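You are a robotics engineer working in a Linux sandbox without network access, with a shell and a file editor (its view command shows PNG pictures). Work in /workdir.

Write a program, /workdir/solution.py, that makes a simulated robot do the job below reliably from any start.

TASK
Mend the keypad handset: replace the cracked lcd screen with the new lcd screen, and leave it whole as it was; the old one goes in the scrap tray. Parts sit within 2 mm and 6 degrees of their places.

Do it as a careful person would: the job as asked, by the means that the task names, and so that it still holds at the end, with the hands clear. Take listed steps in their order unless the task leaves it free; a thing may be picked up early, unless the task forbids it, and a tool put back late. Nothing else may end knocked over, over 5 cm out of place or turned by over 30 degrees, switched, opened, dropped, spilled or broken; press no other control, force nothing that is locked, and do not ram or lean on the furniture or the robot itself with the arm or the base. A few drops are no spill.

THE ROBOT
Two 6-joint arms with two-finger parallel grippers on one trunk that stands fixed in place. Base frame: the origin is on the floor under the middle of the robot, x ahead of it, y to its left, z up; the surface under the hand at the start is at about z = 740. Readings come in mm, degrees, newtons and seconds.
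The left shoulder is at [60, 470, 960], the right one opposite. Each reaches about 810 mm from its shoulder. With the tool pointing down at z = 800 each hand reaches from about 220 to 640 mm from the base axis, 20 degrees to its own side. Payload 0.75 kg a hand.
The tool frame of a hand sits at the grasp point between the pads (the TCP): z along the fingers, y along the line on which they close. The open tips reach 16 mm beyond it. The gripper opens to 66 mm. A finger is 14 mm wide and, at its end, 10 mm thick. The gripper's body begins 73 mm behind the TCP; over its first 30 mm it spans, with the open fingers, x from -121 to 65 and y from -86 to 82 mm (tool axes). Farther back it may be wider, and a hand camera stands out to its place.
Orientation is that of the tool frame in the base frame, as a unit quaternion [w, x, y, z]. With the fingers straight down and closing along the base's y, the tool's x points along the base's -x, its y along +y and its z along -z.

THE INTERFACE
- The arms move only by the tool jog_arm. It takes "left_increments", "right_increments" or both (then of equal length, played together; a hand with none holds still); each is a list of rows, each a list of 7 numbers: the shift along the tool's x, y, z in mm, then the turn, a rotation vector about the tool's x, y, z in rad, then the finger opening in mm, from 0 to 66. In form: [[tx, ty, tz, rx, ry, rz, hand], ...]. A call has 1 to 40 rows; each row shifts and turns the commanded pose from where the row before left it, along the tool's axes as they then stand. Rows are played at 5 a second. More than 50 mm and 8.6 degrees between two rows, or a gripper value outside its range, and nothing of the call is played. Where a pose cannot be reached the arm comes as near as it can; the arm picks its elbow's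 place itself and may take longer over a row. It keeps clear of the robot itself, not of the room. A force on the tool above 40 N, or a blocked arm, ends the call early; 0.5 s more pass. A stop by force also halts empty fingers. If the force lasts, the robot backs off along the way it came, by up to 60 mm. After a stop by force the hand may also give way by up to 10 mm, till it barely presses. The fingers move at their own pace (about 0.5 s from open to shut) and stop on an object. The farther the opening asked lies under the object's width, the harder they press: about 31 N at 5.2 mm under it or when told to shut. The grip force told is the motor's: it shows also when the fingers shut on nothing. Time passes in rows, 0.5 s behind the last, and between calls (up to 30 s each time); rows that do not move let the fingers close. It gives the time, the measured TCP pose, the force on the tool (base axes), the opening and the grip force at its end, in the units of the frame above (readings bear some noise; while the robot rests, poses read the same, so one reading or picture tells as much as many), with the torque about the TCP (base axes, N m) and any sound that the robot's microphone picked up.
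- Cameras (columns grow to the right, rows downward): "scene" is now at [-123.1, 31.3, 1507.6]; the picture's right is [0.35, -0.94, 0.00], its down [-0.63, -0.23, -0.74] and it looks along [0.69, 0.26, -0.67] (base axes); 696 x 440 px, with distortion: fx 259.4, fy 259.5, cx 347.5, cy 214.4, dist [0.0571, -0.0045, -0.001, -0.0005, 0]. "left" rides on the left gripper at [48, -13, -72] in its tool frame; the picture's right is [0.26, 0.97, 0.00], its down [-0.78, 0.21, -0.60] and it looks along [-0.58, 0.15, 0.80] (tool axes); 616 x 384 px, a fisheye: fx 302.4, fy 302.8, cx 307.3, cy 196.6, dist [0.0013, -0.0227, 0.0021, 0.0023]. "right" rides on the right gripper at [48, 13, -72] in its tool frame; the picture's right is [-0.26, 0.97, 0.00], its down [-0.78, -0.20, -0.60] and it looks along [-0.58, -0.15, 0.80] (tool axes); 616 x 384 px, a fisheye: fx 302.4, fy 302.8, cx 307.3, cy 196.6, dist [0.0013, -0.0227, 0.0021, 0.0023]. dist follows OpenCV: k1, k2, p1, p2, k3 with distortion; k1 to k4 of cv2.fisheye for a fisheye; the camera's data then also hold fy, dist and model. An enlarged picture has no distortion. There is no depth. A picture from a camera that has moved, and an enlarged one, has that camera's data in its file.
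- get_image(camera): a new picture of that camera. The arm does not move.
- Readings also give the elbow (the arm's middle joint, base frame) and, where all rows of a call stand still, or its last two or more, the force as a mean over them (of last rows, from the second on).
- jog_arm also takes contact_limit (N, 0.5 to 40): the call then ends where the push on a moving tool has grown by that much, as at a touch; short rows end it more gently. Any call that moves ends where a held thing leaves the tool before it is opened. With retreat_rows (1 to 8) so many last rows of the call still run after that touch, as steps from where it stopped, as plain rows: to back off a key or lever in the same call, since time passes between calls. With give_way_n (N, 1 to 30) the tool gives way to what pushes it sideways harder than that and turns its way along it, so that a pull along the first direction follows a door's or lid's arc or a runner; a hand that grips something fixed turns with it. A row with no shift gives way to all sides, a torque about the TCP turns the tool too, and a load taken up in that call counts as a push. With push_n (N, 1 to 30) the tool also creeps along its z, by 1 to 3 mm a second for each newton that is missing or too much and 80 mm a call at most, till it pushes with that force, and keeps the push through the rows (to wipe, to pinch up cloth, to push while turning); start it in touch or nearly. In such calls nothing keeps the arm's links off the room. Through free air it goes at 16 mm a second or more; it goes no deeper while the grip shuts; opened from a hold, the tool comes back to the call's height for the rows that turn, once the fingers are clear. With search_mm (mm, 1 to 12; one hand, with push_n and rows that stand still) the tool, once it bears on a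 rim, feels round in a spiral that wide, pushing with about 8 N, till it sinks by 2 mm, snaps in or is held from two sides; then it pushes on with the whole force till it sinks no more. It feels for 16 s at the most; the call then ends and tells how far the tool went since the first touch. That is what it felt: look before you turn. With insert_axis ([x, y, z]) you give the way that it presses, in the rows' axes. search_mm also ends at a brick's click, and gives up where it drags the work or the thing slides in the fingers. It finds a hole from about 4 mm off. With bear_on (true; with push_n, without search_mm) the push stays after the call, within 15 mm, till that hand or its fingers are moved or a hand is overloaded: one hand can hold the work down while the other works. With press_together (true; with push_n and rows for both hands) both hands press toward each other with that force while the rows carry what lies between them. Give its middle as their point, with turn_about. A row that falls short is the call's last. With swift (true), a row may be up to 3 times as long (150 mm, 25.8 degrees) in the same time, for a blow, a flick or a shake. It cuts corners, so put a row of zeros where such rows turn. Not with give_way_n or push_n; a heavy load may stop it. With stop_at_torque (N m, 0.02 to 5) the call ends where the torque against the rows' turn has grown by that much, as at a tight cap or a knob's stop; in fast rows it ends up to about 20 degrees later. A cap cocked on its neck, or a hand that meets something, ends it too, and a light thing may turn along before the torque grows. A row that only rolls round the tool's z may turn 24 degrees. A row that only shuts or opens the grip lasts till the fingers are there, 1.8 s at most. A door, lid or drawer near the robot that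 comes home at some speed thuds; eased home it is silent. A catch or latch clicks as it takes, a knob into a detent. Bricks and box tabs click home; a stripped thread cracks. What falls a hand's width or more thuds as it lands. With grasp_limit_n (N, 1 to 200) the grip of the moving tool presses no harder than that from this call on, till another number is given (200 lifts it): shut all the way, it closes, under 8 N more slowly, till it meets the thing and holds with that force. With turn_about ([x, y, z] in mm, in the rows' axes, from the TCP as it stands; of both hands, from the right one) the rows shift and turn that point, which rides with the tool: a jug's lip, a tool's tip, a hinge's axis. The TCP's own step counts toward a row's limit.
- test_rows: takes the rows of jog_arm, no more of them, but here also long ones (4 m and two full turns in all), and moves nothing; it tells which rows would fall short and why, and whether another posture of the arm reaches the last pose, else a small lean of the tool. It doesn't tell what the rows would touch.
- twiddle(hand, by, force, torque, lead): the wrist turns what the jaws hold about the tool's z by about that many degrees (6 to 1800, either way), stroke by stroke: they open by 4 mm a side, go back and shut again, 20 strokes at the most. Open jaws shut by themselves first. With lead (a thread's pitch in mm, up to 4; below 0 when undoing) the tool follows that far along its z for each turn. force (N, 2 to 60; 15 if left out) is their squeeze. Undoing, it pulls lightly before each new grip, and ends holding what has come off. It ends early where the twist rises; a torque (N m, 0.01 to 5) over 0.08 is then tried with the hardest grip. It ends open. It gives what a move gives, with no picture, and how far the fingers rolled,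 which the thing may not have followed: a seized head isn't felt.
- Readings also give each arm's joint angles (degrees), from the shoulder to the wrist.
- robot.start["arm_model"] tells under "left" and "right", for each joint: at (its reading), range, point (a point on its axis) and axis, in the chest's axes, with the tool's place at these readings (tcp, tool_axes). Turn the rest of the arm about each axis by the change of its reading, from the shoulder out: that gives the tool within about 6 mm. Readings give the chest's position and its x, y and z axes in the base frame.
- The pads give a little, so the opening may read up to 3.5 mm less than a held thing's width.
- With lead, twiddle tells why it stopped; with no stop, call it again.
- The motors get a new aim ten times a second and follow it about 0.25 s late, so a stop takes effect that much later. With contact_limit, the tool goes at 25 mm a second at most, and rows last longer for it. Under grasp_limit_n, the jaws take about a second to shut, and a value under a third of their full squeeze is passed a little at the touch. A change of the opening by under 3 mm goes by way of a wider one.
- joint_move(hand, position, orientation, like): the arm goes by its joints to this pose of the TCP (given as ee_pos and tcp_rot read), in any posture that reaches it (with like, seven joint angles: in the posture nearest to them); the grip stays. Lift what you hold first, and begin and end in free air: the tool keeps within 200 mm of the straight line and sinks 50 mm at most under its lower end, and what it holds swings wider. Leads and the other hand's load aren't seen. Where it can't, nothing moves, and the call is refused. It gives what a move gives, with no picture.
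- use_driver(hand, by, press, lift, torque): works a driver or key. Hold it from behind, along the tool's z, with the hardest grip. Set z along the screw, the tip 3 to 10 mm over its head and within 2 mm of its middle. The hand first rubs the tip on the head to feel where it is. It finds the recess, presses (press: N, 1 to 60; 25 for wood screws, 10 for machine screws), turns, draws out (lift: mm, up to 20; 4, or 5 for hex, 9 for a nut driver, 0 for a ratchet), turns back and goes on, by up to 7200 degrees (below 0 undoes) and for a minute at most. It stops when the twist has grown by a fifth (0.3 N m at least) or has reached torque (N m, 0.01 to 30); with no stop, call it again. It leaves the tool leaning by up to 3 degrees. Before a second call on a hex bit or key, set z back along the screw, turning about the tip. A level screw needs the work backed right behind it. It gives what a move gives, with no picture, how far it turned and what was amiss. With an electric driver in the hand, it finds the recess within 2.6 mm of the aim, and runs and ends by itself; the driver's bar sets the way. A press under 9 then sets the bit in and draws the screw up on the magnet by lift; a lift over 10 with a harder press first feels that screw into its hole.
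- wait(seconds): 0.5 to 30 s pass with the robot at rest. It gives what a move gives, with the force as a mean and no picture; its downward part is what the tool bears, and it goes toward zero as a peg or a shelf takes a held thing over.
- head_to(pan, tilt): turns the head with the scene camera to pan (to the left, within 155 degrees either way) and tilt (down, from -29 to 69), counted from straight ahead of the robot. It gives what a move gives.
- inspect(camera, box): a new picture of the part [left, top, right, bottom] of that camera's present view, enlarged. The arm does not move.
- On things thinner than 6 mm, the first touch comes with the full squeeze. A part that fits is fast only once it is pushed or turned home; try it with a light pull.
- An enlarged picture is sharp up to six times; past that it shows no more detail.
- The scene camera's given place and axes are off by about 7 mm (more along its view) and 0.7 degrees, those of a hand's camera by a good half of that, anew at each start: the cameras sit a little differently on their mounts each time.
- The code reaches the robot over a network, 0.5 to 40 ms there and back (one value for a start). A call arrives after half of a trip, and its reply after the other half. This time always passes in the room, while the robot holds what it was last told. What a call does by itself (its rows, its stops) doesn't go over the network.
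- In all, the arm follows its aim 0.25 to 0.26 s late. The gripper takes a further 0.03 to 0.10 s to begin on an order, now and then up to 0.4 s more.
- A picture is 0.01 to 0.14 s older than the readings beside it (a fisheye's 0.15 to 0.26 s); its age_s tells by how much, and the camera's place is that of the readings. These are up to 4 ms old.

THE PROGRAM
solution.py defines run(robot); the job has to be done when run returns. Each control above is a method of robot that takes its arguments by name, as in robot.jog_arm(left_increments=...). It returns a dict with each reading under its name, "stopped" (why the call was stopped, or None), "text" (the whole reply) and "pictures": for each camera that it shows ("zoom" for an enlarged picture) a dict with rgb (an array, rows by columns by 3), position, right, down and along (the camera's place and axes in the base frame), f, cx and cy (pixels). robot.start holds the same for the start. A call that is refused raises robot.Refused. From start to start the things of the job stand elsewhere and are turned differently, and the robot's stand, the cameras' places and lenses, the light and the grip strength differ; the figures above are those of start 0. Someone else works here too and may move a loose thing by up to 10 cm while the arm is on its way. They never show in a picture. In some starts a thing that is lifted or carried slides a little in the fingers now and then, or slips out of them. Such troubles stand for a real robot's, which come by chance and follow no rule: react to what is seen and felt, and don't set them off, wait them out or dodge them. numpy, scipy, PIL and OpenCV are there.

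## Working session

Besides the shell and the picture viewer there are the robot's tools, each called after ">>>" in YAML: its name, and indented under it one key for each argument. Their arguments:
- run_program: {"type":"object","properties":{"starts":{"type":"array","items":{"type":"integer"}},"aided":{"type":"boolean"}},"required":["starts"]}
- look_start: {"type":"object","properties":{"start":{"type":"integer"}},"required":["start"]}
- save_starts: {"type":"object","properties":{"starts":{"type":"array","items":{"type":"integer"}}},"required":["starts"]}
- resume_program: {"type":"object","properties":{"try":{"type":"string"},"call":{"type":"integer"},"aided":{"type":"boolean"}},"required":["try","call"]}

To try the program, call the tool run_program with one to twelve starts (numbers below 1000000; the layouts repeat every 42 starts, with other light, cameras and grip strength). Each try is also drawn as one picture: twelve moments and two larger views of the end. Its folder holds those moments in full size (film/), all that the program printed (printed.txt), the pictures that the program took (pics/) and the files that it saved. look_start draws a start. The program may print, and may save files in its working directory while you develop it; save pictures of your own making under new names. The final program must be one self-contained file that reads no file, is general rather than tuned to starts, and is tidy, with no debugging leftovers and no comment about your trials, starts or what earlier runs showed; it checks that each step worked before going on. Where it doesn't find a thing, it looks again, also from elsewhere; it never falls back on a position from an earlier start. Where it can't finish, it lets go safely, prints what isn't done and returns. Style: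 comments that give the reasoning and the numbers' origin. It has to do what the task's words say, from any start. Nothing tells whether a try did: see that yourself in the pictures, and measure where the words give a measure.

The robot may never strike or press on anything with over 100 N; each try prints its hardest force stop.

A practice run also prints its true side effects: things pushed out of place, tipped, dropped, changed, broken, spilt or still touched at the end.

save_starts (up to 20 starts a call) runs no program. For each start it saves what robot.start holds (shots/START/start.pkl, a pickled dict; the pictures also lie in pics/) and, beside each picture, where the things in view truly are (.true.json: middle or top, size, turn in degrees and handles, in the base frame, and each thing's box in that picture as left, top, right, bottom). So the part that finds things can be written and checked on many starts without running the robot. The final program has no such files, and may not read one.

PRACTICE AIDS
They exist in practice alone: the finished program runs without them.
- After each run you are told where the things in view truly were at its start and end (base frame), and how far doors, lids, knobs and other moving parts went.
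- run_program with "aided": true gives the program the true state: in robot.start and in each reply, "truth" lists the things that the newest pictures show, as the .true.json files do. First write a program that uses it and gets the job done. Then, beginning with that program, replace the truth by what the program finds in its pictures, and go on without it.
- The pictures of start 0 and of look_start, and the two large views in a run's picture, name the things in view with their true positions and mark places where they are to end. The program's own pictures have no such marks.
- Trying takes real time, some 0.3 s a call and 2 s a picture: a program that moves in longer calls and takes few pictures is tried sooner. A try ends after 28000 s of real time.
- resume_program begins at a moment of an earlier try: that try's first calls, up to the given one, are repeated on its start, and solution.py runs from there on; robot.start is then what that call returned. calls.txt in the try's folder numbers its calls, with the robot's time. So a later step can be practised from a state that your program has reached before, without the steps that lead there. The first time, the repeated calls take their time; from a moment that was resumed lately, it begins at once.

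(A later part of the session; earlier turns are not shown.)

```bash
cd /workdir; cat dev/core.py
```

```text
import re
from contextlib import suppress
from itertools import islice, product

import cv2
import numpy as np
from scipy.ndimage import gaussian_filter1d
from scipy.spatial.transform import Rotation

inv = np.linalg.inv
norm = np.linalg.norm


class Trouble(Exception):
    """A step could not be done or did not pass its check."""


def note(*words, **things):
    pass


# ---------------------------------------------------------------- poses

def pose(x=0.0, y=0.0, z=0.0, roll=0.0, pitch=0.0, yaw=0.0):
    """A 4 x 4 pose from mm and degrees."""
    T = np.eye(4)
    T[:3, :3] = Rotation.from_euler("xyz", [roll, pitch, yaw], degrees=True).as_matrix()
    T[:3, 3] = x, y, z
    return T


def from_vector(v):
    """A pose from a shift (mm) and a rotation vector (degrees)."""
    T = np.eye(4)
    T[:3, :3] = Rotation.from_rotvec(v[3:], degrees=True).as_matrix()
    T[:3, 3] = v[:3]
    return T


def to_vector(T):
    return np.r_[T[:3, 3], Rotation.from_matrix(T[:3, :3]).as_rotvec(degrees=True)]


def gap(A, B):
    """Shift and turn that take pose A to pose B, along the axes that both are given in."""
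    turn = Rotation.from_matrix(B[:3, :3] @ A[:3, :3].T).as_rotvec(degrees=True)
    return np.r_[B[:3, 3] - A[:3, 3], turn]


def moved(T, v):
    """Pose T shifted and turned about its own origin by v, along the outer axes."""
    M = from_vector(np.r_[v, np.zeros(6 - len(v))])
    M[:3, :3] = M[:3, :3] @ T[:3, :3]
    M[:3, 3] += T[:3, 3]
    return M


def raised(T, dz):
    return moved(T, [0.0, 0.0, dz])


def apply(T, points):
    return np.asarray(points, float) @ T[:3, :3].T + T[:3, 3]


def yaw_of(T):
    return np.degrees(np.arctan2(T[1, 0], T[0, 0]))


def levelled(T):
    return pose(*T[:3, 3], yaw=yaw_of(T))


def tilt_of(T):
    return np.degrees(np.arccos(min(abs(T[2, 2]), 1.0)))


def camera_pose(picture):
    T = np.eye(4)
    axes = np.stack([picture["right"], picture["down"], picture["along"]], axis=1)
    T[:3, :3] = Rotation.from_matrix(axes).as_matrix()
    T[:3, 3] = picture["position"]
    return T


# ---------------------------------------------------------------- edges in pictures

BRIGHT = np.array([1, 1, 1]) / 3.0
RED = np.array([1.0, -0.5, -0.5])
BLUE = np.array([-1.0, 0.0, 1.0])
YELLOW = np.array([0.3, 0.7, -1.0])
ORANGE = np.array([1.0, 0.0, -1.0])
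GREEN = np.array([-0.5, 1.0, -0.5])
ANY = np.zeros(3)


def line(a, b, colour, piece=5.0):
    """Edge pieces (start, end, colour) from a to b; the colour is stronger on their left."""
    a, b = np.array(a, float), np.array(b, float)
    count = max(1, int(round(norm(b - a) / piece)))
    ends = a + np.linspace(0, 1, count + 1)[:, None] * (b - a)
    return np.c_[ends[:-1], ends[1:], np.tile(colour, (count, 1))]


def rectangle(x0, x1, y0, y1, z, colour, corner=1.0, piece=5.0, sides="rfln"):
    """The right, far, left and near side of a level rectangle with the colour inside."""
    c = corner
    ends = {"r": ((x0 + c, y0, z), (x1 - c, y0, z)), "f": ((x1, y0 + c, z), (x1, y1 - c, z)),
            "l": ((x1 - c, y1, z), (x0 + c, y1, z)), "n": ((x0, y1 - c, z), (x0, y0 + c, z))}
    return np.vstack([line(*ends[s], colour, piece) for s in sides] + [np.zeros((0, 9))])


def facing(eye, x0, x1, y0, y1):
    """The sides of an upright box whose outer walls show from eye, and the others."""
    shows = {"r": eye[1] < y0, "f": eye[0] > x1, "l": eye[1] > y1, "n": eye[0] < x0}
    return [s for s in shows if shows[s]], [s for s in shows if not shows[s]]


def pixels(picture, points):
    """Where points given in the camera's axes show in the picture."""
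    x, y, z = np.moveaxis(points, -1, 0)
    if picture.get("model") == "fisheye":
        radius = np.maximum(np.hypot(x, y), 1e-9)
        angle = np.arctan2(radius, z)
        scale = angle * np.polyval([*picture["dist"][::-1], 1.0], angle ** 2) / radius
    else:
        scale = 1.0 / np.maximum(z, 1.0)
        if picture.get("model") == "radial":
            k1, k2 = picture["dist"][:2]
            scale = scale * np.polyval([k2, k1, 1.0], np.minimum((x * x + y * y) * scale ** 2, 4.0))
    return np.stack([picture["f"] * x * scale + picture["cx"],
                     picture.get("fy", picture["f"]) * y * scale + picture["cy"]], axis=-1)


def prepare(picture, solids=()):
    """The picture with its colours as numbers and a map of where the view is clear.

    solids: (corners, windows) of things in the way, in the camera's axes; a window is a list of
    outlines, and shows what lies inside all of them."""
    def hull(points):
        spots = np.clip(pixels(picture, points), -20000, 20000).astype(np.int32)
        return cv2.fillConvexPoly(np.zeros(clear.shape, np.uint8), cv2.convexHull(spots), 1)

    clear = np.pad(np.ones(np.subtract(picture["rgb"].shape[:2], 8), np.float32), 4)
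    for corners, windows in solids:
        hidden = hull(corners)
        for outlines in windows:
            hidden &= 1 - np.min([hull(points) for points in outlines], axis=0)
        clear[hidden > 0] = 0
    return {**picture, "colours": picture["rgb"].astype(np.float32), "clear": clear}


def sample(image, spots):
    spots = np.clip(spots, -9, 9999).astype(np.float32)
    return cv2.remap(image, spots[..., 0], spots[..., 1], cv2.INTER_LINEAR, borderMode=cv2.BORDER_REPLICATE)


def piece_pixels(picture, T, edges):
    """Both ends of each piece in the picture, and its normal toward the coloured side."""
    a, b = pixels(picture, apply(T, edges[:, :3])), pixels(picture, apply(T, edges[:, 3:6]))
    along = (b - a) / np.maximum(norm(b - a, axis=1), 1e-6)[:, None]
    return a, b, np.c_[along[:, 1], -along[:, 0]]


def measure_edges(picture, T, edges, reach):
    """For each piece the best edge within reach pixels across it, and whether there is one.

    The edge is chosen on the logarithm of the colours, which ignores shade and colour cast, and
    placed on the plain colours, where blur spreads it evenly to both sides."""
    a, b, normal = piece_pixels(picture, T, edges)
    across = np.arange(-np.ceil(reach) - 5, np.ceil(reach) + 5.1, 0.5)
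    spots = a[:, None] + np.linspace(0.05, 0.95, 9)[None, :, None] * (b - a)[:, None]
    grid = (spots[:, :, None] + across[:, None] * normal[:, None, None]).reshape(-1, len(across), 2)
    profile = sample(picture["colours"], grid).reshape(len(edges), 9, -1, 3).mean(axis=1)
    step = 5 * gaussian_filter1d(np.log(profile + 12), 2.0, axis=1, order=1)
    score = (step * edges[:, None, 6:9]).sum(axis=2)
    unsigned = ~edges[:, 6:9].any(axis=1)
    score[unsigned] = np.abs(step[unsigned]).mean(axis=2)
    peak = np.zeros(score.shape, bool)
    peak[:, 1:-1] = (score[:, 1:-1] >= score[:, :-2]) & (score[:, 1:-1] >= score[:, 2:])
    merit = score * peak * (np.abs(across) <= reach) * np.exp(-0.5 * (across / reach) ** 2)
    clear = sample(picture["clear"], grid).reshape(len(edges), 9, -1).mean(axis=1) > 0.7
    merit *= clear
    rows, best = np.arange(len(edges)), merit.argmax(axis=1)
    found = merit[rows, best] > 0.035
    slope = gaussian_filter1d(profile, 1.6, axis=1, order=1)
    slope = (slope * slope[rows, best][:, None]).sum(axis=2)
    near = np.clip(best[:, None] + np.arange(-3, 4), 1, len(across) - 2)
    best = near[rows, slope[rows[:, None], near].argmax(axis=1)]
    lo, mid, hi = (slope[rows, best + k] for k in (-1, 0, 1))
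    offset = across[best] + np.clip(0.25 * (lo - hi) / np.minimum(lo - 2 * mid + hi, -1e-9), -0.5, 0.5)
    return (a + b) / 2 + offset[:, None] * normal, found, clear[:, len(across) // 2]


def misses(picture, T, edges, spots):
    a, _, normal = piece_pixels(picture, T, edges)
    return ((spots - a) * normal).sum(axis=1)


def count_edges(picture, T, edges):
    """How many pieces have an edge of the picture within a pixel."""
    if len(edges) == 0:
        return 0
    spots, found, _ = measure_edges(picture, T, edges, 3.0)
    return int((found & (np.abs(misses(picture, T, edges, spots)) < 1.0)).sum())


def contrasts(picture, T, here, there, colour):
    """How much stronger the colour is at each point here than at its mate there, where both are in clear view."""
    spots = pixels(picture, apply(T, [here, there]))
    levels = np.log(sample(picture["colours"], spots) + 12) @ colour
    return (levels[0] - levels[1])[sample(picture["clear"], spots).min(axis=0) > 0.5]


class Fit:
    """A thing's pose in the camera's axes, and how well its edges bear that out."""

    def __init__(self, T, hits, shown, spread):
        self.T, self.hits, self.shown, self.spread = T, hits, shown, spread
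        self.share = hits / max(shown, 1)
        self.signs, self.face = 0, None

    def merit(self):
        return self.hits + self.signs

    def score(self):
        """For comparing fits of models with more or fewer pieces."""
        return self.merit() * self.share


def fit_edges(views, guess, slack, reach):
    """Moves the guessed pose till the model's edges lie on those of the pictures.

    views: (picture, edges as a function of the pose) for pictures from one camera place.
    slack: how far the guess may be off, along and about the thing's own axes (mm, degrees).
    reach: the first search width in mm; it narrows to three pixels."""
    slack = np.maximum(np.array(slack, float), 1e-3)
    widest = max(3.0, reach * views[0][0]["f"] / norm(guess[:3, 3]))
    v = np.zeros(6)
    for width in [*np.geomspace(widest, 3.0, 2 + int(2.5 * np.log(widest / 3))), 3.0]:
        T = guess @ from_vector(v)
        seen = []
        for picture, model in views:
            edges = model(T)
            if len(edges) < 4:
                return Fit(guess, 0, 0, slack)
            spots, found, inside = measure_edges(picture, T, edges, width)
            seen.append((picture, edges[found], spots[found], (inside | found).sum()))

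        def errors(u):
            return np.concatenate([misses(p, guess @ from_vector(u), e, s) for p, e, s, _ in seen])

        r = errors(v)
        J = np.stack([(errors(v + 0.01 * d) - r) / 0.01 for d in np.eye(6)], axis=1)
        scale, step = width / 6, np.zeros(6)
        for loosen in (4, 2, 1, 1, 1, 1):
            weight = 1 / ((loosen * scale) ** 2 + (r + J @ step) ** 2)
            weight *= weight * (loosen * scale) ** 2
            H = J.T @ (weight[:, None] * J) + np.diag(slack ** -2)
            step = np.linalg.solve(H, -J.T @ (weight * r) - v / slack ** 2)
        v = v + step
    hits = int((np.abs(errors(v)) < 1.0).sum())
    return Fit(guess @ from_vector(v), hits, sum(s[3] for s in seen), np.sqrt(np.diag(inv(H))))


def rectify(picture, T, xs, ys, z):
    """The picture redrawn on the level z of frame T (camera's axes); NaN where it shows nothing."""
    points = apply(T, np.stack(np.meshgrid(xs, ys, [z], indexing="ij"), axis=-1)[:, :, 0])
    spots = pixels(picture, points)
    blur = 0.4 * (xs[1] - xs[0]) * picture["f"] / norm(points.mean(axis=(0, 1)))
    clear = np.where(picture["clear"] > 0, np.float32(1), np.float32(0))
    weight = sample(cv2.GaussianBlur(clear, (0, 0), max(blur, 0.3)), spots)[..., None]
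    rgb = sample(cv2.GaussianBlur(picture["colours"] * clear[..., None], (0, 0), max(blur, 0.3)), spots)
    return rgb / np.maximum(weight, 1e-3), weight[..., 0] > 0.5


def edge_field(rgb, clear, colour):
    """Vectors up to 1 long across the edges of that colour; for any colour, at twice the angle."""
    gx, gy = np.gradient(np.log(rgb + 12), axis=(0, 1))
    inner = cv2.erode(clear.astype(np.uint8), np.ones((3, 3), np.uint8))[..., None]
    gx, gy = (cv2.GaussianBlur(g * inner, (5, 5), 0.9) for g in (gx, gy))
    if any(colour):
        gx, gy = gx @ np.float32(colour), gy @ np.float32(colour)
        return np.array([gx, gy]) / np.sqrt(gx ** 2 + gy ** 2 + 0.04 ** 2)
    return np.array([gx ** 2 - gy ** 2, 2 * gx * gy]).mean(axis=3) / ((gx ** 2 + gy ** 2).mean(axis=2) + 0.04 ** 2)


def search(picture, guess, edges, radius, turn, step, count, scatter=0):
    """The likeliest poses within radius mm and turn degrees of the guess, in its own plane."""
    middles = (edges[:, :2] + edges[:, 3:5]) / 2
    normals = np.arctan2(edges[:, 4] - edges[:, 1], edges[:, 3] - edges[:, 0]) + np.pi / 2
    size = norm(middles, axis=1).max()
    n, m = int(radius / step) + 1, int(size / step) + 2
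    axis = step * np.arange(-n - m, n + m + 1)
    kinds, kind = np.unique(edges[:, [2, 6, 7, 8]], axis=0, return_inverse=True)
    levels = {z: rectify(picture, guess, axis, axis, z) for z in set(kinds[:, 0])}
    fields = [edge_field(*levels[z], colour) for z, *colour in kinds]
    power = np.where(edges[:, 6:9].any(axis=1), 1, 2)
    best, yaws = np.full((2 * n + 1, 2 * n + 1), -np.inf), np.zeros((2 * n + 1, 2 * n + 1))
    for yaw in np.linspace(-turn, turn, 1 + 2 * int(np.ceil(np.radians(turn) * size / (1.5 * step)))):
        score = np.zeros(best.shape, np.float32)
        cells = np.rint(middles @ pose(yaw=yaw)[:2, :2].T / step).astype(int) + m
        angles = np.float32(power * (normals + np.radians(yaw)))
        for (i, j), nx, ny, k in zip(cells, np.cos(angles), np.sin(angles), kind.ravel()):
            gx, gy = fields[k][:, i:i + 2 * n + 1, j:j + 2 * n + 1]
            score += nx * gx + ny * gy
        yaws[score > best] = yaw
        best = np.maximum(best, score)
    poses = []
    for k in range(count):
        apart = 2 + k * scatter
        i, j = np.unravel_index(best.argmax(), best.shape)
        poses.append(guess @ pose((i - n) * step, (j - n) * step, yaw=yaws[i, j]))
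        best[max(i - apart, 0):i + apart + 1, max(j - apart, 0):j + apart + 1] = -np.inf
    return poses


# ---------------------------------------------------------------- the arms

TIP = pose(3.7, 0, 15.0)
FINGER_SKEW = 4.25
TIP_CORNERS = (-9.0, 4.9)


def finger_outlines(opening):
    """For each finger: its side, three corners of its tip and the ways of its outline from there."""
    skew = pose(pitch=FINGER_SKEW)
    for side in (-1, 1):
        y = side * (opening / 2 - 0.18)
        yield side, *apply(skew, [(4.9, y, 0), (-4.9, y, 0), (4.9, y + side * 2.46, 0),
                                  (-0.28, side * 0.098, -1), (0.28, side * 0.44, -1)])


def finger_edges(opening):
    """The fingers' outline as their own camera sees it, in the frame of the tips."""
    pieces = []
    for side, near, far, outer, back, out in finger_outlines(opening):
        pieces += [line(0.85 * near + 0.15 * far, 0.15 * near + 0.85 * far, -side * BRIGHT, 2.3),
                   line(far + 2 * back, far + 40 * back, -side * BRIGHT, 4),
                   line(outer + 2 * out, outer + 28 * out, side * BRIGHT, 3.6)]
    return np.vstack(pieces)


def finger_solids(opening, T):
    return [(apply(T, [near, far, outer, far + 60 * back, outer + 45 * out]), [])
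            for _, near, far, outer, back, out in finger_outlines(opening)]


def hand_points(opening):
    """Points on the fingers and on the gripper's body, in the frame of the tips."""
    fingers = [(x * (7.5 + 0.2 * up) - 2.5, y * (opening / 2 + out * (10 + 0.2 * up)), -up)
               for up, x, y, out in product((0, 5, 10, 20, 30, 45), (-1, 0, 1), (-1, 1), (0, 0.33, 0.67, 1))]
    body = product(np.linspace(-125, 61, 8), np.linspace(-60, 60, 5), [-88])
    wrist = product((-55, 0, 50), (-45, 0, 45), (-130, -170, -215))
    return np.array([*fingers, *body, *wrist])


def hand_pose(lean, x=0.0, y=0.0, z=0.0):
    """The tips over a part's frame: closing across it, the fingers leaning ahead along its x."""
    return pose(x, y, z, pitch=180 - lean)


def hand_numbers(T):
    """The tips' pose as place, lean about x and y, and heading."""
    lean = Rotation.align_vectors([T[:3, 2]], [[0, 0, -1.0]])[0]
    heading = yaw_of(-lean.inv().as_matrix() @ T[:3, :3])
    return np.r_[T[:3, 3], lean.as_rotvec(degrees=True)[:2], heading]


def from_hand_numbers(v):
    return moved(pose(*v[:3], pitch=180, yaw=v[5]), [0, 0, 0, v[3], v[4]])


class Chain:
    """Kinematics of one arm, from the joint angles (degrees) to the fingertips."""
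    JOINTS = [0, 1, 3, 4, 5, 6]

    def __init__(self, model, chest):
        self.at = np.array(model["at"])[self.JOINTS]
        self.range = np.array(model["range"])[self.JOINTS]
        self.points = np.array(model["point"])[self.JOINTS] + chest
        self.axes = np.array(model["axis"])[self.JOINTS]
        self.axes /= norm(self.axes, axis=1)[:, None]
        tool = np.eye(4)
        tool[:3, :3] = Rotation.from_matrix(np.transpose(model["tool_axes"])).as_matrix()
        tool[:3, 3] = np.add(model["tcp"], chest)
        self.home = tool @ TIP
        self.shoulder = self.points[1]
        self.wrist = apply(inv(self.home), self.points[4])

    def forward(self, q):
        """The tips' pose, and its change for a degree of each joint."""
        turns = Rotation.from_rotvec(self.axes * (q - self.at)[:, None], degrees=True).as_matrix()
        T, axes, points = np.eye(4), [], []
        for axis, point, turn in zip(self.axes, self.points, turns):
            axes.append(T[:3, :3] @ axis)
            points.append(apply(T, point))
            link = np.eye(4)
            link[:3, :3], link[:3, 3] = turn, point - turn @ point
            T = T @ link
        T = T @ self.home
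        return T, np.vstack([np.radians(np.cross(axes, T[:3, 3] - np.array(points)).T), np.transpose(axes)])

    def inverse(self, T, q):
        for _ in range(60):
            at, J = self.forward(q)
            step = np.linalg.solve(J.T @ J + 1e-4 * np.eye(6), J.T @ gap(at, T))
            q = q + step * min(1.0, 10 / max(np.abs(step).max(), 1e-9))
            q[2] = max(q[2], 15.0)
            if np.abs(step).max() < 1e-4:
                break
        return q


class Arm:
    FRICTION = np.array([0.33, 0.75, 0.45, 0.25, 0.2, 0.3])

    def __init__(self, robot, side, sounds):
        self.robot, self.side, self.sounds = robot, side, sounds
        start = robot.start
        self.chain = Chain(start["arm_model"][side], np.array(start["chest position"]))
        self.lens = start["pictures"][side]
        self.twist, self.shift = np.zeros(3), np.zeros(3)
        self.read(start)
        self.command = self.reading
        self.grip = float(np.clip(self.opening, 0, 66))
        self.camera = inv(self.reading) @ camera_pose(self.lens)
        self.calibrated = False
        self.load = None
        self.sag = np.array([0, -1.0, -0.6, -0.2, 0, 0])
        self.way = np.zeros(6)
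        self.landings = 0

    def read(self, reply):
        w, x, y, z = reply[self.side + "_tcp_rot"]
        tool = np.eye(4)
        tool[:3, :3] = Rotation.from_quat([x, y, z, w]).as_matrix()
        tool[:3, 3] = reply[self.side + "_ee_pos"]
        told = np.array(reply[self.side + "_joint angles"])[Chain.JOINTS]
        at, J = self.chain.forward(told)
        weight = np.array([1, 1, 1, 0.6, 0.6, 0.6])
        A = np.vstack([J * weight[:, None], np.eye(6)])
        self.q = told + np.linalg.lstsq(A, np.r_[gap(at, tool @ TIP) * weight, np.zeros(6)], rcond=None)[0]
        self.reading = self.chain.forward(self.q)[0]
        self.opening = reply[self.side + "_opening"]
        self.force = np.array(reply[self.side + "_force"])
        self.heard = re.findall("snap|pop", str(reply.get("heard", "")))
        self.sounds += self.heard

    @property
    def tips(self):
        return moved(moved(self.reading, [0, 0, 0, *self.outward(self.reading)[:3, :3] @ self.twist]), self.shift)

    @property
    def eye(self):
        return self.tips @ self.camera

    def as_read(self, tips):
        """What the readings will say when the tips are truly there."""
        T = moved(tips, -self.shift)
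        return moved(T, [0, 0, 0, *self.outward(T)[:3, :3] @ -self.twist])

    def joints_for(self, tips, near=None):
        return self.chain.inverse(self.as_read(tips), self.q if near is None else near)

    def reaches(self, T, margin=2.5):
        """Whether the tips get to T, and 30 mm above it, with the elbow bent and the joints off their stops."""
        chain = self.chain
        wrist = apply(self.as_read(raised(T, 30)), chain.wrist)
        if norm(wrist - chain.shoulder) > min(550 + 1.4 * tilt_of(T), 590) or abs(hand_numbers(T)[5]) > 115:
            return False
        q = self.joints_for(T, chain.at)
        return np.all((chain.range[:, 0] + margin < q) & (q < chain.range[:, 1] - margin))

    def outward(self, T):
        """A level frame at T whose x points away from the shoulder."""
        way = T[:2, 3] - self.chain.shoulder[:2]
        return pose(*T[:3, 3], yaw=np.degrees(np.arctan2(way[1], way[0])))

    def least_lean(self, T):
        """The least lean of the fingers with which the tips get to frame T."""
        return next((lean for lean in np.arange(FINGER_SKEW, 60) if self.reaches(T @ hand_pose(lean))), 60)

    def aim(self, q, way=0.0):
        """The command under which the joints rest at q, or slide to it in the given ways."""
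        return self.chain.forward(q + self.sag + way * self.FRICTION)[0]

    def send(self, aims, grip=None, **options):
        """Sends the command through the given poses, one row or more for each."""
        if grip is not None:
            self.grip = float(grip)
        rows, tool = [], self.command @ inv(TIP)
        for aim in aims:
            way = gap(tool, aim @ inv(TIP))
            for left in range(int(max(norm(way[:3]) / 45, norm(way[3:]) / 8)) + 1, 0, -1):
                v = to_vector(inv(tool) @ aim @ inv(TIP)) / left
                shift, turn = np.round(v[:3], 1), np.round(np.radians(v[3:]), 3)
                tool = tool @ from_vector(np.r_[shift, np.degrees(turn)])
                rows.append([*shift.tolist(), *turn.tolist(), self.grip])
        self.command = tool @ TIP
        for k in range(0, len(rows), 40):
            reply = self.robot.jog_arm(**{self.side + "_increments": rows[k:k + 40]}, **options)
            self.read(reply)
            if reply["stopped"] or "out of reach" in reply["text"]:
                self.command = self.reading
                raise Trouble(f"the {self.side} arm was stopped: {reply['stopped'] or 'out of reach'}")

    def run_joints(self, poses, gain, rest, **options):
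        """Drives the tips through the poses, each joint pushed through its friction the way it has to go."""
        path, way, aims = [self.q], np.zeros(6), []
        for T in poses:
            path.append(self.joints_for(T, path[-1]))
            way = np.clip(way + (path[-1] - path[-2]) / 0.1, -1, 1)
            aims += [self.aim(q, way) for q in path[-1 if aims else 0:]]
        self.way = way * (0.3 if rest else 1.0)
        self.send(aims + aims[-1:] + [self.aim(path[-1], self.way)] * (2 * rest), **options)
        self.sag += gain * np.abs(way) * np.clip(path[-1] - self.q, -1.0, 1.0)

    def move(self, target, step=25.0, free=True, rest=True, **options):
        """Moves the tips straight to target, step mm a row, slower over the last rows."""
        start = hand_numbers(self.tips)
        way = hand_numbers(target) - start
        count = int(max(norm(way[:3]) / step, norm(way[3:]) / 6)) + 1
        shares = np.r_[1:count, count - np.array([0.5, 0.15, 0, 0] if step > 10 else [0, 0])] / count
        self.run_joints([from_hand_numbers(start + way * share) for share in shares], 0.7 * free, rest, **options)
        self.landings = 0

    def land(self, target, free=True):
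        """Comes down on target, always in the same way."""
        radial = self.outward(target)[:3, 0]
        J = self.chain.forward(self.q)[1]
        tilts = [np.r_[0, 0, 0, 1.6 * np.cross(radial, [0, 0, 1]) + roll * radial] for roll in (1.4, -1.4)]
        tilt = max(tilts, key=lambda v: (np.abs(np.linalg.solve(J, v))[[0, 3]] * [3, 1]).min())
        poses = [raised(self.tips, max(target[2, 3] + 12 - self.tips[2, 3], 0))]
        up = [0, 0, 1.0] - target[2, 1] * target[:3, 1]
        poses += [moved(moved(target, height * up), share * tilt) for height, share in
                  [(14, 2), (14, 2), (10.5, 1.6), (7.5, 1.25), (5, 0.95), (3, 0.65), (1.5, 0.35), (0, 0)]]
        self.landings += free
        self.run_joints(poses, free * max(1 / max(self.landings, 1), 0.3), False)
        return gap(target, self.tips)

    def land_within(self, target, sideways, height, tries):
        for _ in range(tries):
            error = self.land(target)
            note("land", error)
            if norm(error[:2]) < sideways and abs(error[2]) < height:
                return True
        return False

    def pressing(self, q, depth, shift, way=1.0, wobble=0j):
        """The command that presses the tips depth mm down from joints q and shifts them by the wrist alone."""
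        J = self.chain.forward(q)[1]
        step = np.array([0, 1.0, 0.9, 0, 0, 0]) * depth / -J[2, 1]
        step[3:5] = np.linalg.solve(J[:2, 3:5], shift) + [wobble.real, wobble.imag]
        return self.aim(q + step, np.array([0, way, 0, 0, 0, 0]))

    def stir(self, shift, depth):
        """Presses down while the tips spiral round a point that is shift away."""
        spiral = np.r_[np.linspace(0.35, 0.6, 16) * np.exp(1j * np.pi / 4 * np.arange(16)), 0, 0]
        self.send([self.pressing(self.q, depth, shift, 0.75, wobble) for wobble in spiral])

    def nudge(self, shift, depth):
        """Presses down and pushes sideways, harder each time, till the tips have gone by shift or a latch snaps."""
        q, start, unit = self.q, self.tips, shift / max(norm(shift), 1e-6)
        for extra in (0.4, 1.2, 2.0, 2.8):
            self.send([self.pressing(q, depth, shift + extra * unit)] * 2)
            if "snap" in self.heard or gap(start, self.tips)[:2] @ unit > norm(shift):
                return

    def ease(self):
        """Takes the push off, so that nothing moves, snaps or pops unheard between two calls."""
        self.send([self.pressing(self.q, 0.2, np.zeros(2), 0.6)] * 2)

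    def close(self):
        """Shuts the fingers, softly at first; shoulder and elbow are kept from creeping on after a landing."""
        q = self.chain.inverse(self.command, self.q) - self.way * self.FRICTION * [0, 1, 1, 0, 0, 0]
        self.send([self.chain.forward(q)[0]] * 3, 0, grasp_limit_n=7)
        self.set_grip(0, grasp_limit_n=200)

    def place(self, q):
        """Goes by the joints, which also tells exactly what pose is commanded."""
        aim = self.aim(q)
        tool = aim @ inv(TIP)
        x, y, z, w = Rotation.from_matrix(tool[:3, :3]).as_quat().tolist()
        with suppress(self.robot.Refused):
            self.read(self.robot.joint_move(hand=self.side, position=tool[:3, 3].tolist(), orientation=[w, x, y, z],
                                            like=np.insert(q, 2, 0).tolist()))
            self.command = aim

    def off(self, target):
        return norm(target[:3, 3] - self.tips[:3, 3])

    def holds(self, width):
        return -3.5 < self.opening - width < 1.0

    def set_grip(self, opening, **options):
        self.send([self.command] * 3, opening, **options)

    def photo(self, points, margin=8):
        """An enlarged picture of the hand's camera that holds the given points."""
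        spots = pixels(self.lens, apply(inv(self.eye), points))
        size = np.array(self.lens["rgb"].shape[1::-1])
        lo = np.clip(spots.min(axis=0) - margin, [70, 0], size - [170, 100])
        hi = np.clip(spots.max(axis=0) + margin, lo + 100, size - [70, 0])
        return self.robot.inspect(camera=self.side, box=[int(v) for v in (*lo, *hi)])["pictures"]["zoom"]

    def calibrate(self):
        """Finds the camera's true place from the fingers, seen at two openings."""
        views = []
        for opening in (66, 40):
            self.set_grip(opening)
            edges = finger_edges(self.opening)
            views.append((prepare(self.photo(apply(self.tips, edges[:, :3]), 20)), lambda T, e=edges: e))
        best = Fit(None, 0, 0, None)
        for start in sorted(product((-8, -4, 0, 4, 8), (-8, -4, 0, 4, 8), (-6, 0, 6)), key=norm):
            fit = fit_edges(views, inv(self.camera) @ pose(*start), [4, 4, 4, 0.3, 0.3, 0.3], 3.0)
            best = max(best, fit, key=Fit.merit)
            if best.share > 0.85:
                break
        note("calibrated", best.hits, best.shown)
        if best.share > 0.7:
            self.camera, self.calibrated = inv(best.T), True

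    def level_by(self, T):
        """Takes T, a level thing in the camera's axes, to correct the hand's read tilt."""
        up = (self.reading @ self.camera @ T)[:3, 2]
        fix = Rotation.align_vectors([[0, 0, 1.0]], [up])[0].as_rotvec(degrees=True)
        self.twist = fix @ self.outward(self.reading)[:3, :3]
```

```bash
cd /workdir; cat dev/things.py
```

```text
# ---------------------------------------------------------------- the things

TABLE = 740.0
BODY = 180.0
FRONT_WINDOWS = [(-48.6, -8.3, 18.45, 4), (4.65, 45.05, 16.5, 4)]


def outline(eye, x, y, top, colour, corner, piece):
    """The top edges of an upright box that stand against the background, with no wall showing under them."""
    return rectangle(-x, x, -y, y, top, colour, corner, piece, facing(eye, -x, x, -y, y)[1])


def holder_edges(eye):
    return rectangle(-80.3, 80.3, -42, 42, -15.4, BLUE, 3, 8)


def body_edges(eye):
    return np.vstack([rectangle(-56, 56, -23.6, 23.6, -0.7, -BLUE, 9, 8, "lr"),
                      rectangle(-50, -6.15, -20, 20, 1.4, -GREEN, 3, 4, "f")])


def board_edges(eye):
    return rectangle(-85, 85, -64.9, 64.9, -5, BLUE, 12, 8)


def tray_edges(eye):
    shown, hidden = facing(eye, -67, 67, -82, 82)
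    return np.vstack([rectangle(-40, 40, -55, 55, 18, YELLOW, 10, 8, hidden),
                      rectangle(-35.5, 35.5, -50.5, 50.5, -4, YELLOW, 10, 8, shown)])


def front_edges(eye):
    edges = [outline(eye, 57.9, 25.2, 5.8, RED, 12, 6)]
    for x0, x1, y, _ in FRONT_WINDOWS:
        sides = "rfln" if norm(eye) > 150 else facing(eye, x0, x1, -y, y)[0]
        edges.append(rectangle(x0, x1, -y, y, 5.8, -RED, 1, 4, sides))
    return np.vstack(edges)


def front_stripes(picture, T, z):
    """The front's face is plain beside the windows; its back has rails and walls there."""
    plate = np.array(list(product(np.linspace(-45, 45, 16), (-20.7, -19.4, 19.4, 20.7), [z])))
    return int((np.abs(contrasts(picture, T, plate, plate * [1, 1.08, 1], BRIGHT)) > 0.12).sum())


def front_signs(picture, T):
    windows = [rectangle(x0, x1, -y, y, 5.8, -RED, 1, 10) for x0, x1, y, _ in FRONT_WINDOWS]
    return count_edges(picture, T, np.vstack(windows)) - front_stripes(picture, T, 5.8)


def front_back_signs(picture, T):
    return front_stripes(picture, T, 2.0) // 2


def front_back_edges(eye):
    foot = rectangle(-57.2, 57.2, -24.9, 24.9, -2, RED, 12, 6, facing(eye, -57.2, 57.2, -24.9, 24.9)[0])
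    windows = [rectangle(x0, x1, -y, y, -2, -RED, 1, 4) for x0, x1, y, _ in FRONT_WINDOWS]
    return np.vstack([outline(eye, 57.2, 24.9, 6.4, RED, 12, 4), foot, *windows])


def bezel_edges(eye):
    return np.vstack([outline(eye, 25.3, 20.3, 5.1, ANY, 2, 4), rectangle(-21.5, 21.5, -16.5, 16.5, 5.1, ANY, 2, 4)])


def bezel_signs(picture, T):
    shown = facing(inv(T)[:3, 3], -25.3, 25.3, -20.3, 20.3)[0]
    opposite = ["lnrf"["rfln".index(side)] for side in shown]
    walls = np.vstack([rectangle(-25.3, 25.3, -20.3, 20.3, z, ANY, 2, 4, shown) for z in (0.3, 5.1)]
                      + [rectangle(-24.5, 24.5, -19.5, 19.5, 0.3, ANY, 5, 4, opposite)])
    ring = rectangle(-23.4, 23.4, -18.4, 18.4, 5.1, ANY, 0, 0.5)[:330, :3]
    spots = pixels(picture, apply(T, ring * [[[0.957, 0.946, 1]], [[1.043, 1.054, 1]]]))
    colours = np.log(sample(picture["colours"], spots).reshape(2, -1, 3, 3).mean(axis=2) + 12)
    clear = sample(picture["clear"], spots)[:, 1::3] > 0.5
    along = (np.abs(np.diff(colours, axis=1)).mean(axis=2) > 0.15) & clear[:, 1:] & clear[:, :-1]
    across = (np.abs(colours[0] - colours[1]).mean(axis=1) > 0.2) & clear.all(axis=0)
    return count_edges(picture, T, walls) - int(along.sum() + across.sum() / 2)


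def bezel_inner_walls(eye):
    inward = (19.5 + eye[1], 24.5 - eye[0], 19.5 - eye[1], 24.5 + eye[0])
    return [side for side, way in zip("rfln", inward) if way >= min(0.25 * eye[2], max(inward))]


def bezel_back_edges(eye):
    walls = bezel_inner_walls(eye)
    return np.vstack([rectangle(-21.5, 21.5, -16.5, 16.5, 0.5, ANY, 2, 4),
                      rectangle(-25.3, 25.3, -20.3, 20.3, 5.1, BRIGHT, 2, 4, [s for s in "rfln" if s not in walls]),
                      rectangle(-24.5, 24.5, -19.5, 19.5, 5.1, -BRIGHT, 2, 4, walls),
                      rectangle(-24.5, 24.5, -19.5, 19.5, 1.0, BRIGHT, 2, 4, walls)])


def bezel_back_signs(picture, T):
    wall = rectangle(-24.5, 24.5, -19.5, 19.5, 3.0, ANY, 3, 2, bezel_inner_walls(inv(T)[:3, 3]))[:, :3]
    flange_and_rim = np.vstack([wall * [0.94, 0.925, 0.33], wall * [1.016, 1.02, 1.7]])
    shaded = contrasts(picture, T, flange_and_rim, np.vstack([wall, wall]), BRIGHT) > 0.15
    return int(shaded.sum() / 8 - (~shaded).sum())


def lcd_edges(eye):
    return np.vstack([outline(eye, 23, 18, 4, BRIGHT, 4, 4),
                      rectangle(-18.1, 21.9, -16.5, 16.5, 4, -BRIGHT, 1, 4),
                      rectangle(-23, -19, -12, 12, 4, ORANGE, 0.7, 4, "rfl")])


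def lcd_signs(picture, T):
    strip = np.array(list(product((-22, -21, -20), (-9, 9), [4])))
    orange = contrasts(picture, T, strip, strip * [1, 15 / 9, 1], ORANGE) > 0.15
    return int(orange.sum() - 2 * (~orange).sum())


def lcd_back_edges(eye):
    return rectangle(-23, 23, -18, 18, 4, BLUE + BRIGHT, 1, 3)


def lcd_back_signs(picture, T):
    rim = rectangle(-22.2, 22.2, -17.2, 17.2, 4, ANY, 1, 3)[:, :3]
    return -int((contrasts(picture, T, rim, rim * [0.7, 0.7, 1], BRIGHT) > 0.3).sum())


class Look:
    """What something looks like: its edges as a function of the eye's place, searched for in steps of step mm."""

    def __init__(self, edges, step):
        self.edges, self.step = edges, step

    def model(self, T):
        return self.edges(inv(T)[:3, 3])

    def fit(self, picture, guess, slack, reach=2.0):
        return fit_edges([(picture, self.model)], guess, slack, reach)

    def find(self, picture, guess, radius, turn, height=5.0, tilt=2.0, count=3):
        """The best fit within radius mm and turn degrees of the guess (camera's axes)."""
        poses = search(picture, guess, self.model(guess), radius, turn, self.step, count)
        slack = [2 * self.step, 2 * self.step, height, tilt, tilt, 3.0]
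        return max((self.fit(picture, T, slack, 2.5 * self.step) for T in poses), key=Fit.merit)


class Face(Look):
    """One side of a part, lying uppermost; signs gives further evidence, twins are shifts that look nearly alike."""

    def __init__(self, edges, signs=None, twins=(), symmetric=False):
        super().__init__(edges, 1.0)
        self.signs, self.twins, self.symmetric = signs, twins, symmetric

    def fit(self, picture, guess, slack, reach=2.0):
        fits = [super().fit(picture, guess, slack, reach)]
        if fits[0].share > 0.5:
            for x in self.twins:
                fits.append(super().fit(picture, fits[0].T @ pose(x), slack, 0.4 * abs(x)))
        for fit in fits:
            fit.face, fit.signs = self, self.signs(picture, fit.T) if self.signs else 0
        return max(fits, key=Fit.merit)


class Thing:
    """Something that takes up room, as blocks (x, y, half length, half width, top) in its own frame."""

    def __init__(self, name, half, blocks):
        self.name, self.half, self.blocks = name, half, blocks

    def corners(self, T, margin=0.0):
        x, y = np.add(self.half, margin)
        return apply(T, [(x, y, 0), (x, -y, 0), (-x, y, 0), (-x, -y, 0)])


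class Site(Thing, Look):
    """Something that stands on the table, its frame level mm above it; pose is where it was last seen."""

    def __init__(self, name, edges, half, level, blocks):
        Thing.__init__(self, name, half, blocks)
        Look.__init__(self, edges, 3.0)
        self.level = level
        self.pose = None


class Phone(Site):
    """The phone's body in its holder; once learnt, the signs on the keys sharpen its pose."""

    def __init__(self):
        super().__init__("phone holder", self.all_edges, (80, 42), 30,
                         [(0, 0, 80.3, 42, -15.4), (0, 0, 68, 24, -0.5), (-28, 0, 22, 20, 7)])
        self.closed = True
        self.signs = None

    def all_edges(self, eye):
        return np.vstack([holder_edges(eye), front_edges(eye) if self.closed else body_edges(eye)])

    def fit(self, picture, guess, slack, reach=2.0):
        fit = super().fit(picture, guess, slack, reach)
        if self.signs is None or picture["f"] < 2 * norm(guess[:3, 3]):
            return fit
        views = [(picture, self.model), (picture, lambda T: self.signs)]
        for start in (fit.T, guess, guess @ pose(z=1.5), guess @ pose(z=-1.5)):
            for T in search(picture, start, self.signs, 4.0, 1.0, 0.25, 2):
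                fine = fit_edges(views, T, np.minimum(slack, [1, 1, 1, 0.3, 0.3, 0.5]), 0.5)
                signs = count_edges(picture, fine.T, self.signs)
                if signs > max(fit.signs, 0.45 * len(self.signs)):
                    fit.T, fit.spread, fit.signs = fine.T, fine.spread, signs
            if fit.signs > 0.7 * len(self.signs):
                break
        return fit

    def learn_signs(self, picture, T):
        xs, ys = np.arange(-48, -9, 0.1), np.arange(-17, 17, 0.1)
        grey = rectify(picture, T, xs, ys, 7.0)[0].mean(axis=2)
        on_key = (np.abs((xs + 32.1) % 8 - 4) < 2.7)[:, None] & (np.abs((ys + 6.2) % 12.4 - 6.2) < 4)
        white = on_key & (grey > np.percentile(grey[on_key], [30, 99]).mean())
        pieces = []
        for contour in cv2.findContours(white.astype(np.uint8), cv2.RETR_LIST, cv2.CHAIN_APPROX_NONE)[0]:
            points = np.c_[xs[contour[:, 0, 1]], ys[contour[:, 0, 0]], np.full(len(contour), 7.0)]
            pieces += [np.r_[a, b, BRIGHT] for a, b in zip(points[::16], points[8::16]) if norm(a - b) > 0.7]
        if len(pieces) < 20:
            return
        edges = np.array(pieces)
        spots, found, _ = measure_edges(picture, T, edges, 3.0)
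        a, b, _ = piece_pixels(picture, T, edges)
        rays = np.c_[(spots - [picture["cx"], picture["cy"]]) / picture["f"], np.ones(len(edges))] @ T[:3, :3]
        eye = inv(T)[:3, 3]
        shift = eye + rays * ((7.0 - eye[2]) / rays[:, 2:]) - (edges[:, :3] + edges[:, 3:6]) / 2
        edges[:, [0, 1, 3, 4]] += shift[:, [0, 1, 0, 1]]
        self.signs = edges[found]


class Part(Thing):
    """A part of the phone: it lies at place, on a site or loose, or sits at held in the frame of the tips."""

    def __init__(self, name, faces, half, heights, windows, seat, rest, depth, rim, ride=0.0):
        super().__init__(name, half, [(0, 0, *half, heights[1])])
        self.faces, self.face = faces, faces[0]
        self.heights, self.windows, self.seat, self.rest = heights, windows, seat, rest
        self.depth, self.rim, self.ride = depth, rim, ride
        self.site = self.place = self.held = self.grasp = None
        self.lost = False
        self.misses, self.hunts, self.turns = [], 0, 0

    @property
    def pose(self):
        return self.site.pose @ self.place if self.site else self.place

    @property
    def flipped(self):
        return self.face is not self.faces[0]

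    def likeliest(self, picture, fit):
        """The fit, or one of the part turned end for end or upside down if that clearly explains more."""
        others = [face.find(picture, fit.T @ pose(z=z, yaw=yaw), 7, 4, 4, 4, 2)
                  for face in self.faces for yaw in (0, 180)[:2 - face.symmetric] for z in (0, -5, 5)]
        return max([fit] + others, key=lambda f: f.score() * (1.2 if f.face is self.faces[0] else 1) + 3 * (f is fit))

    def lies_at(self, T, site=None):
        self.site, self.place, self.lost = site, inv(site.pose) @ T if site else T, False

    def underside(self, T, inset=0.0):
        x, y = np.subtract(self.half, inset)
        return apply(T, list(product(np.linspace(-x, x, 9), np.linspace(-y, y, 5), self.heights[:1])))

    def tipped(self):
        """By how many degrees the part has turned in the fingers."""
        return norm(gap(self.grasp.hand, inv(self.held))[3:])

    def tip_height(self):
        """The height of the fingertips' lowest corner in the held part's frame."""
        return apply(inv(self.held) @ pose(pitch=FINGER_SKEW), [(x, 0, 0) for x in TIP_CORNERS])[:, 2].min()

    def cant(self):
        """The roll that the part keeps when it is put down, since levelling it would dip a fingertip."""
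        roll = to_vector(self.grasp.hand @ self.held)[3]
        room = 0.7 + np.degrees(max(self.tip_height() - 1.0, 0) / 28) if self.depth > 0 else 10
        roll -= np.clip(roll, -room, room)
        return pose(z=self.half[1] * np.sin(np.radians(abs(roll))), roll=roll)

    def well_held(self):
        return self.tip_height() < self.heights[1] - 0.8 and self.tipped() < 8

    def solid(self, T, margin):
        """What the part hides when it is at T, give or take margin mm."""
        def window(x0, x1, y, z):
            return apply(T, [(x, side * (y - margin), z) for x in (x0 + margin, x1 - margin) for side in (-1, 1)])

        corners = np.vstack([self.corners(T @ pose(z=z), margin) for z in self.heights])
        return corners, [[window(x0, x1, y, z) for z in (under, self.heights[1])] for x0, x1, y, under in self.windows]


class Grasp:
    """A way to take a part: hand is the tips' pose in the part's frame."""

    def __init__(self, arm, part, lean, turn, offset, roll):
        self.arm, self.lean, self.kind = arm, lean, (arm, turn, offset)
        self.straight, self.direct = turn == 0 and abs(roll) < 3, False
        along, across = part.half[::1 if turn % 180 == 0 else -1]
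        self.width, self.behind = 2 * across, along + offset
        dip = max(np.multiply(TIP_CORNERS, np.sin(np.radians(lean - FINGER_SKEW))))
        depth = part.depth if part.site else max(part.depth, part.heights[0] + 0.7)
        if part.site and not isinstance(part.site, Phone):
            depth += part.ride
        self.hand = pose(roll=roll, yaw=turn) @ hand_pose(lean, offset + 0.8 * dip * np.sign(lean), 0, depth + dip)

    def tip_heights(self):
        """How high the two fingertips end, in the part's frame."""
        corners = [[(x, y * self.width / 2, 0) for x in TIP_CORNERS] for y in (-1, 1)]
        return apply(self.hand @ pose(pitch=FINGER_SKEW), corners)[..., 2].min(axis=1)
```

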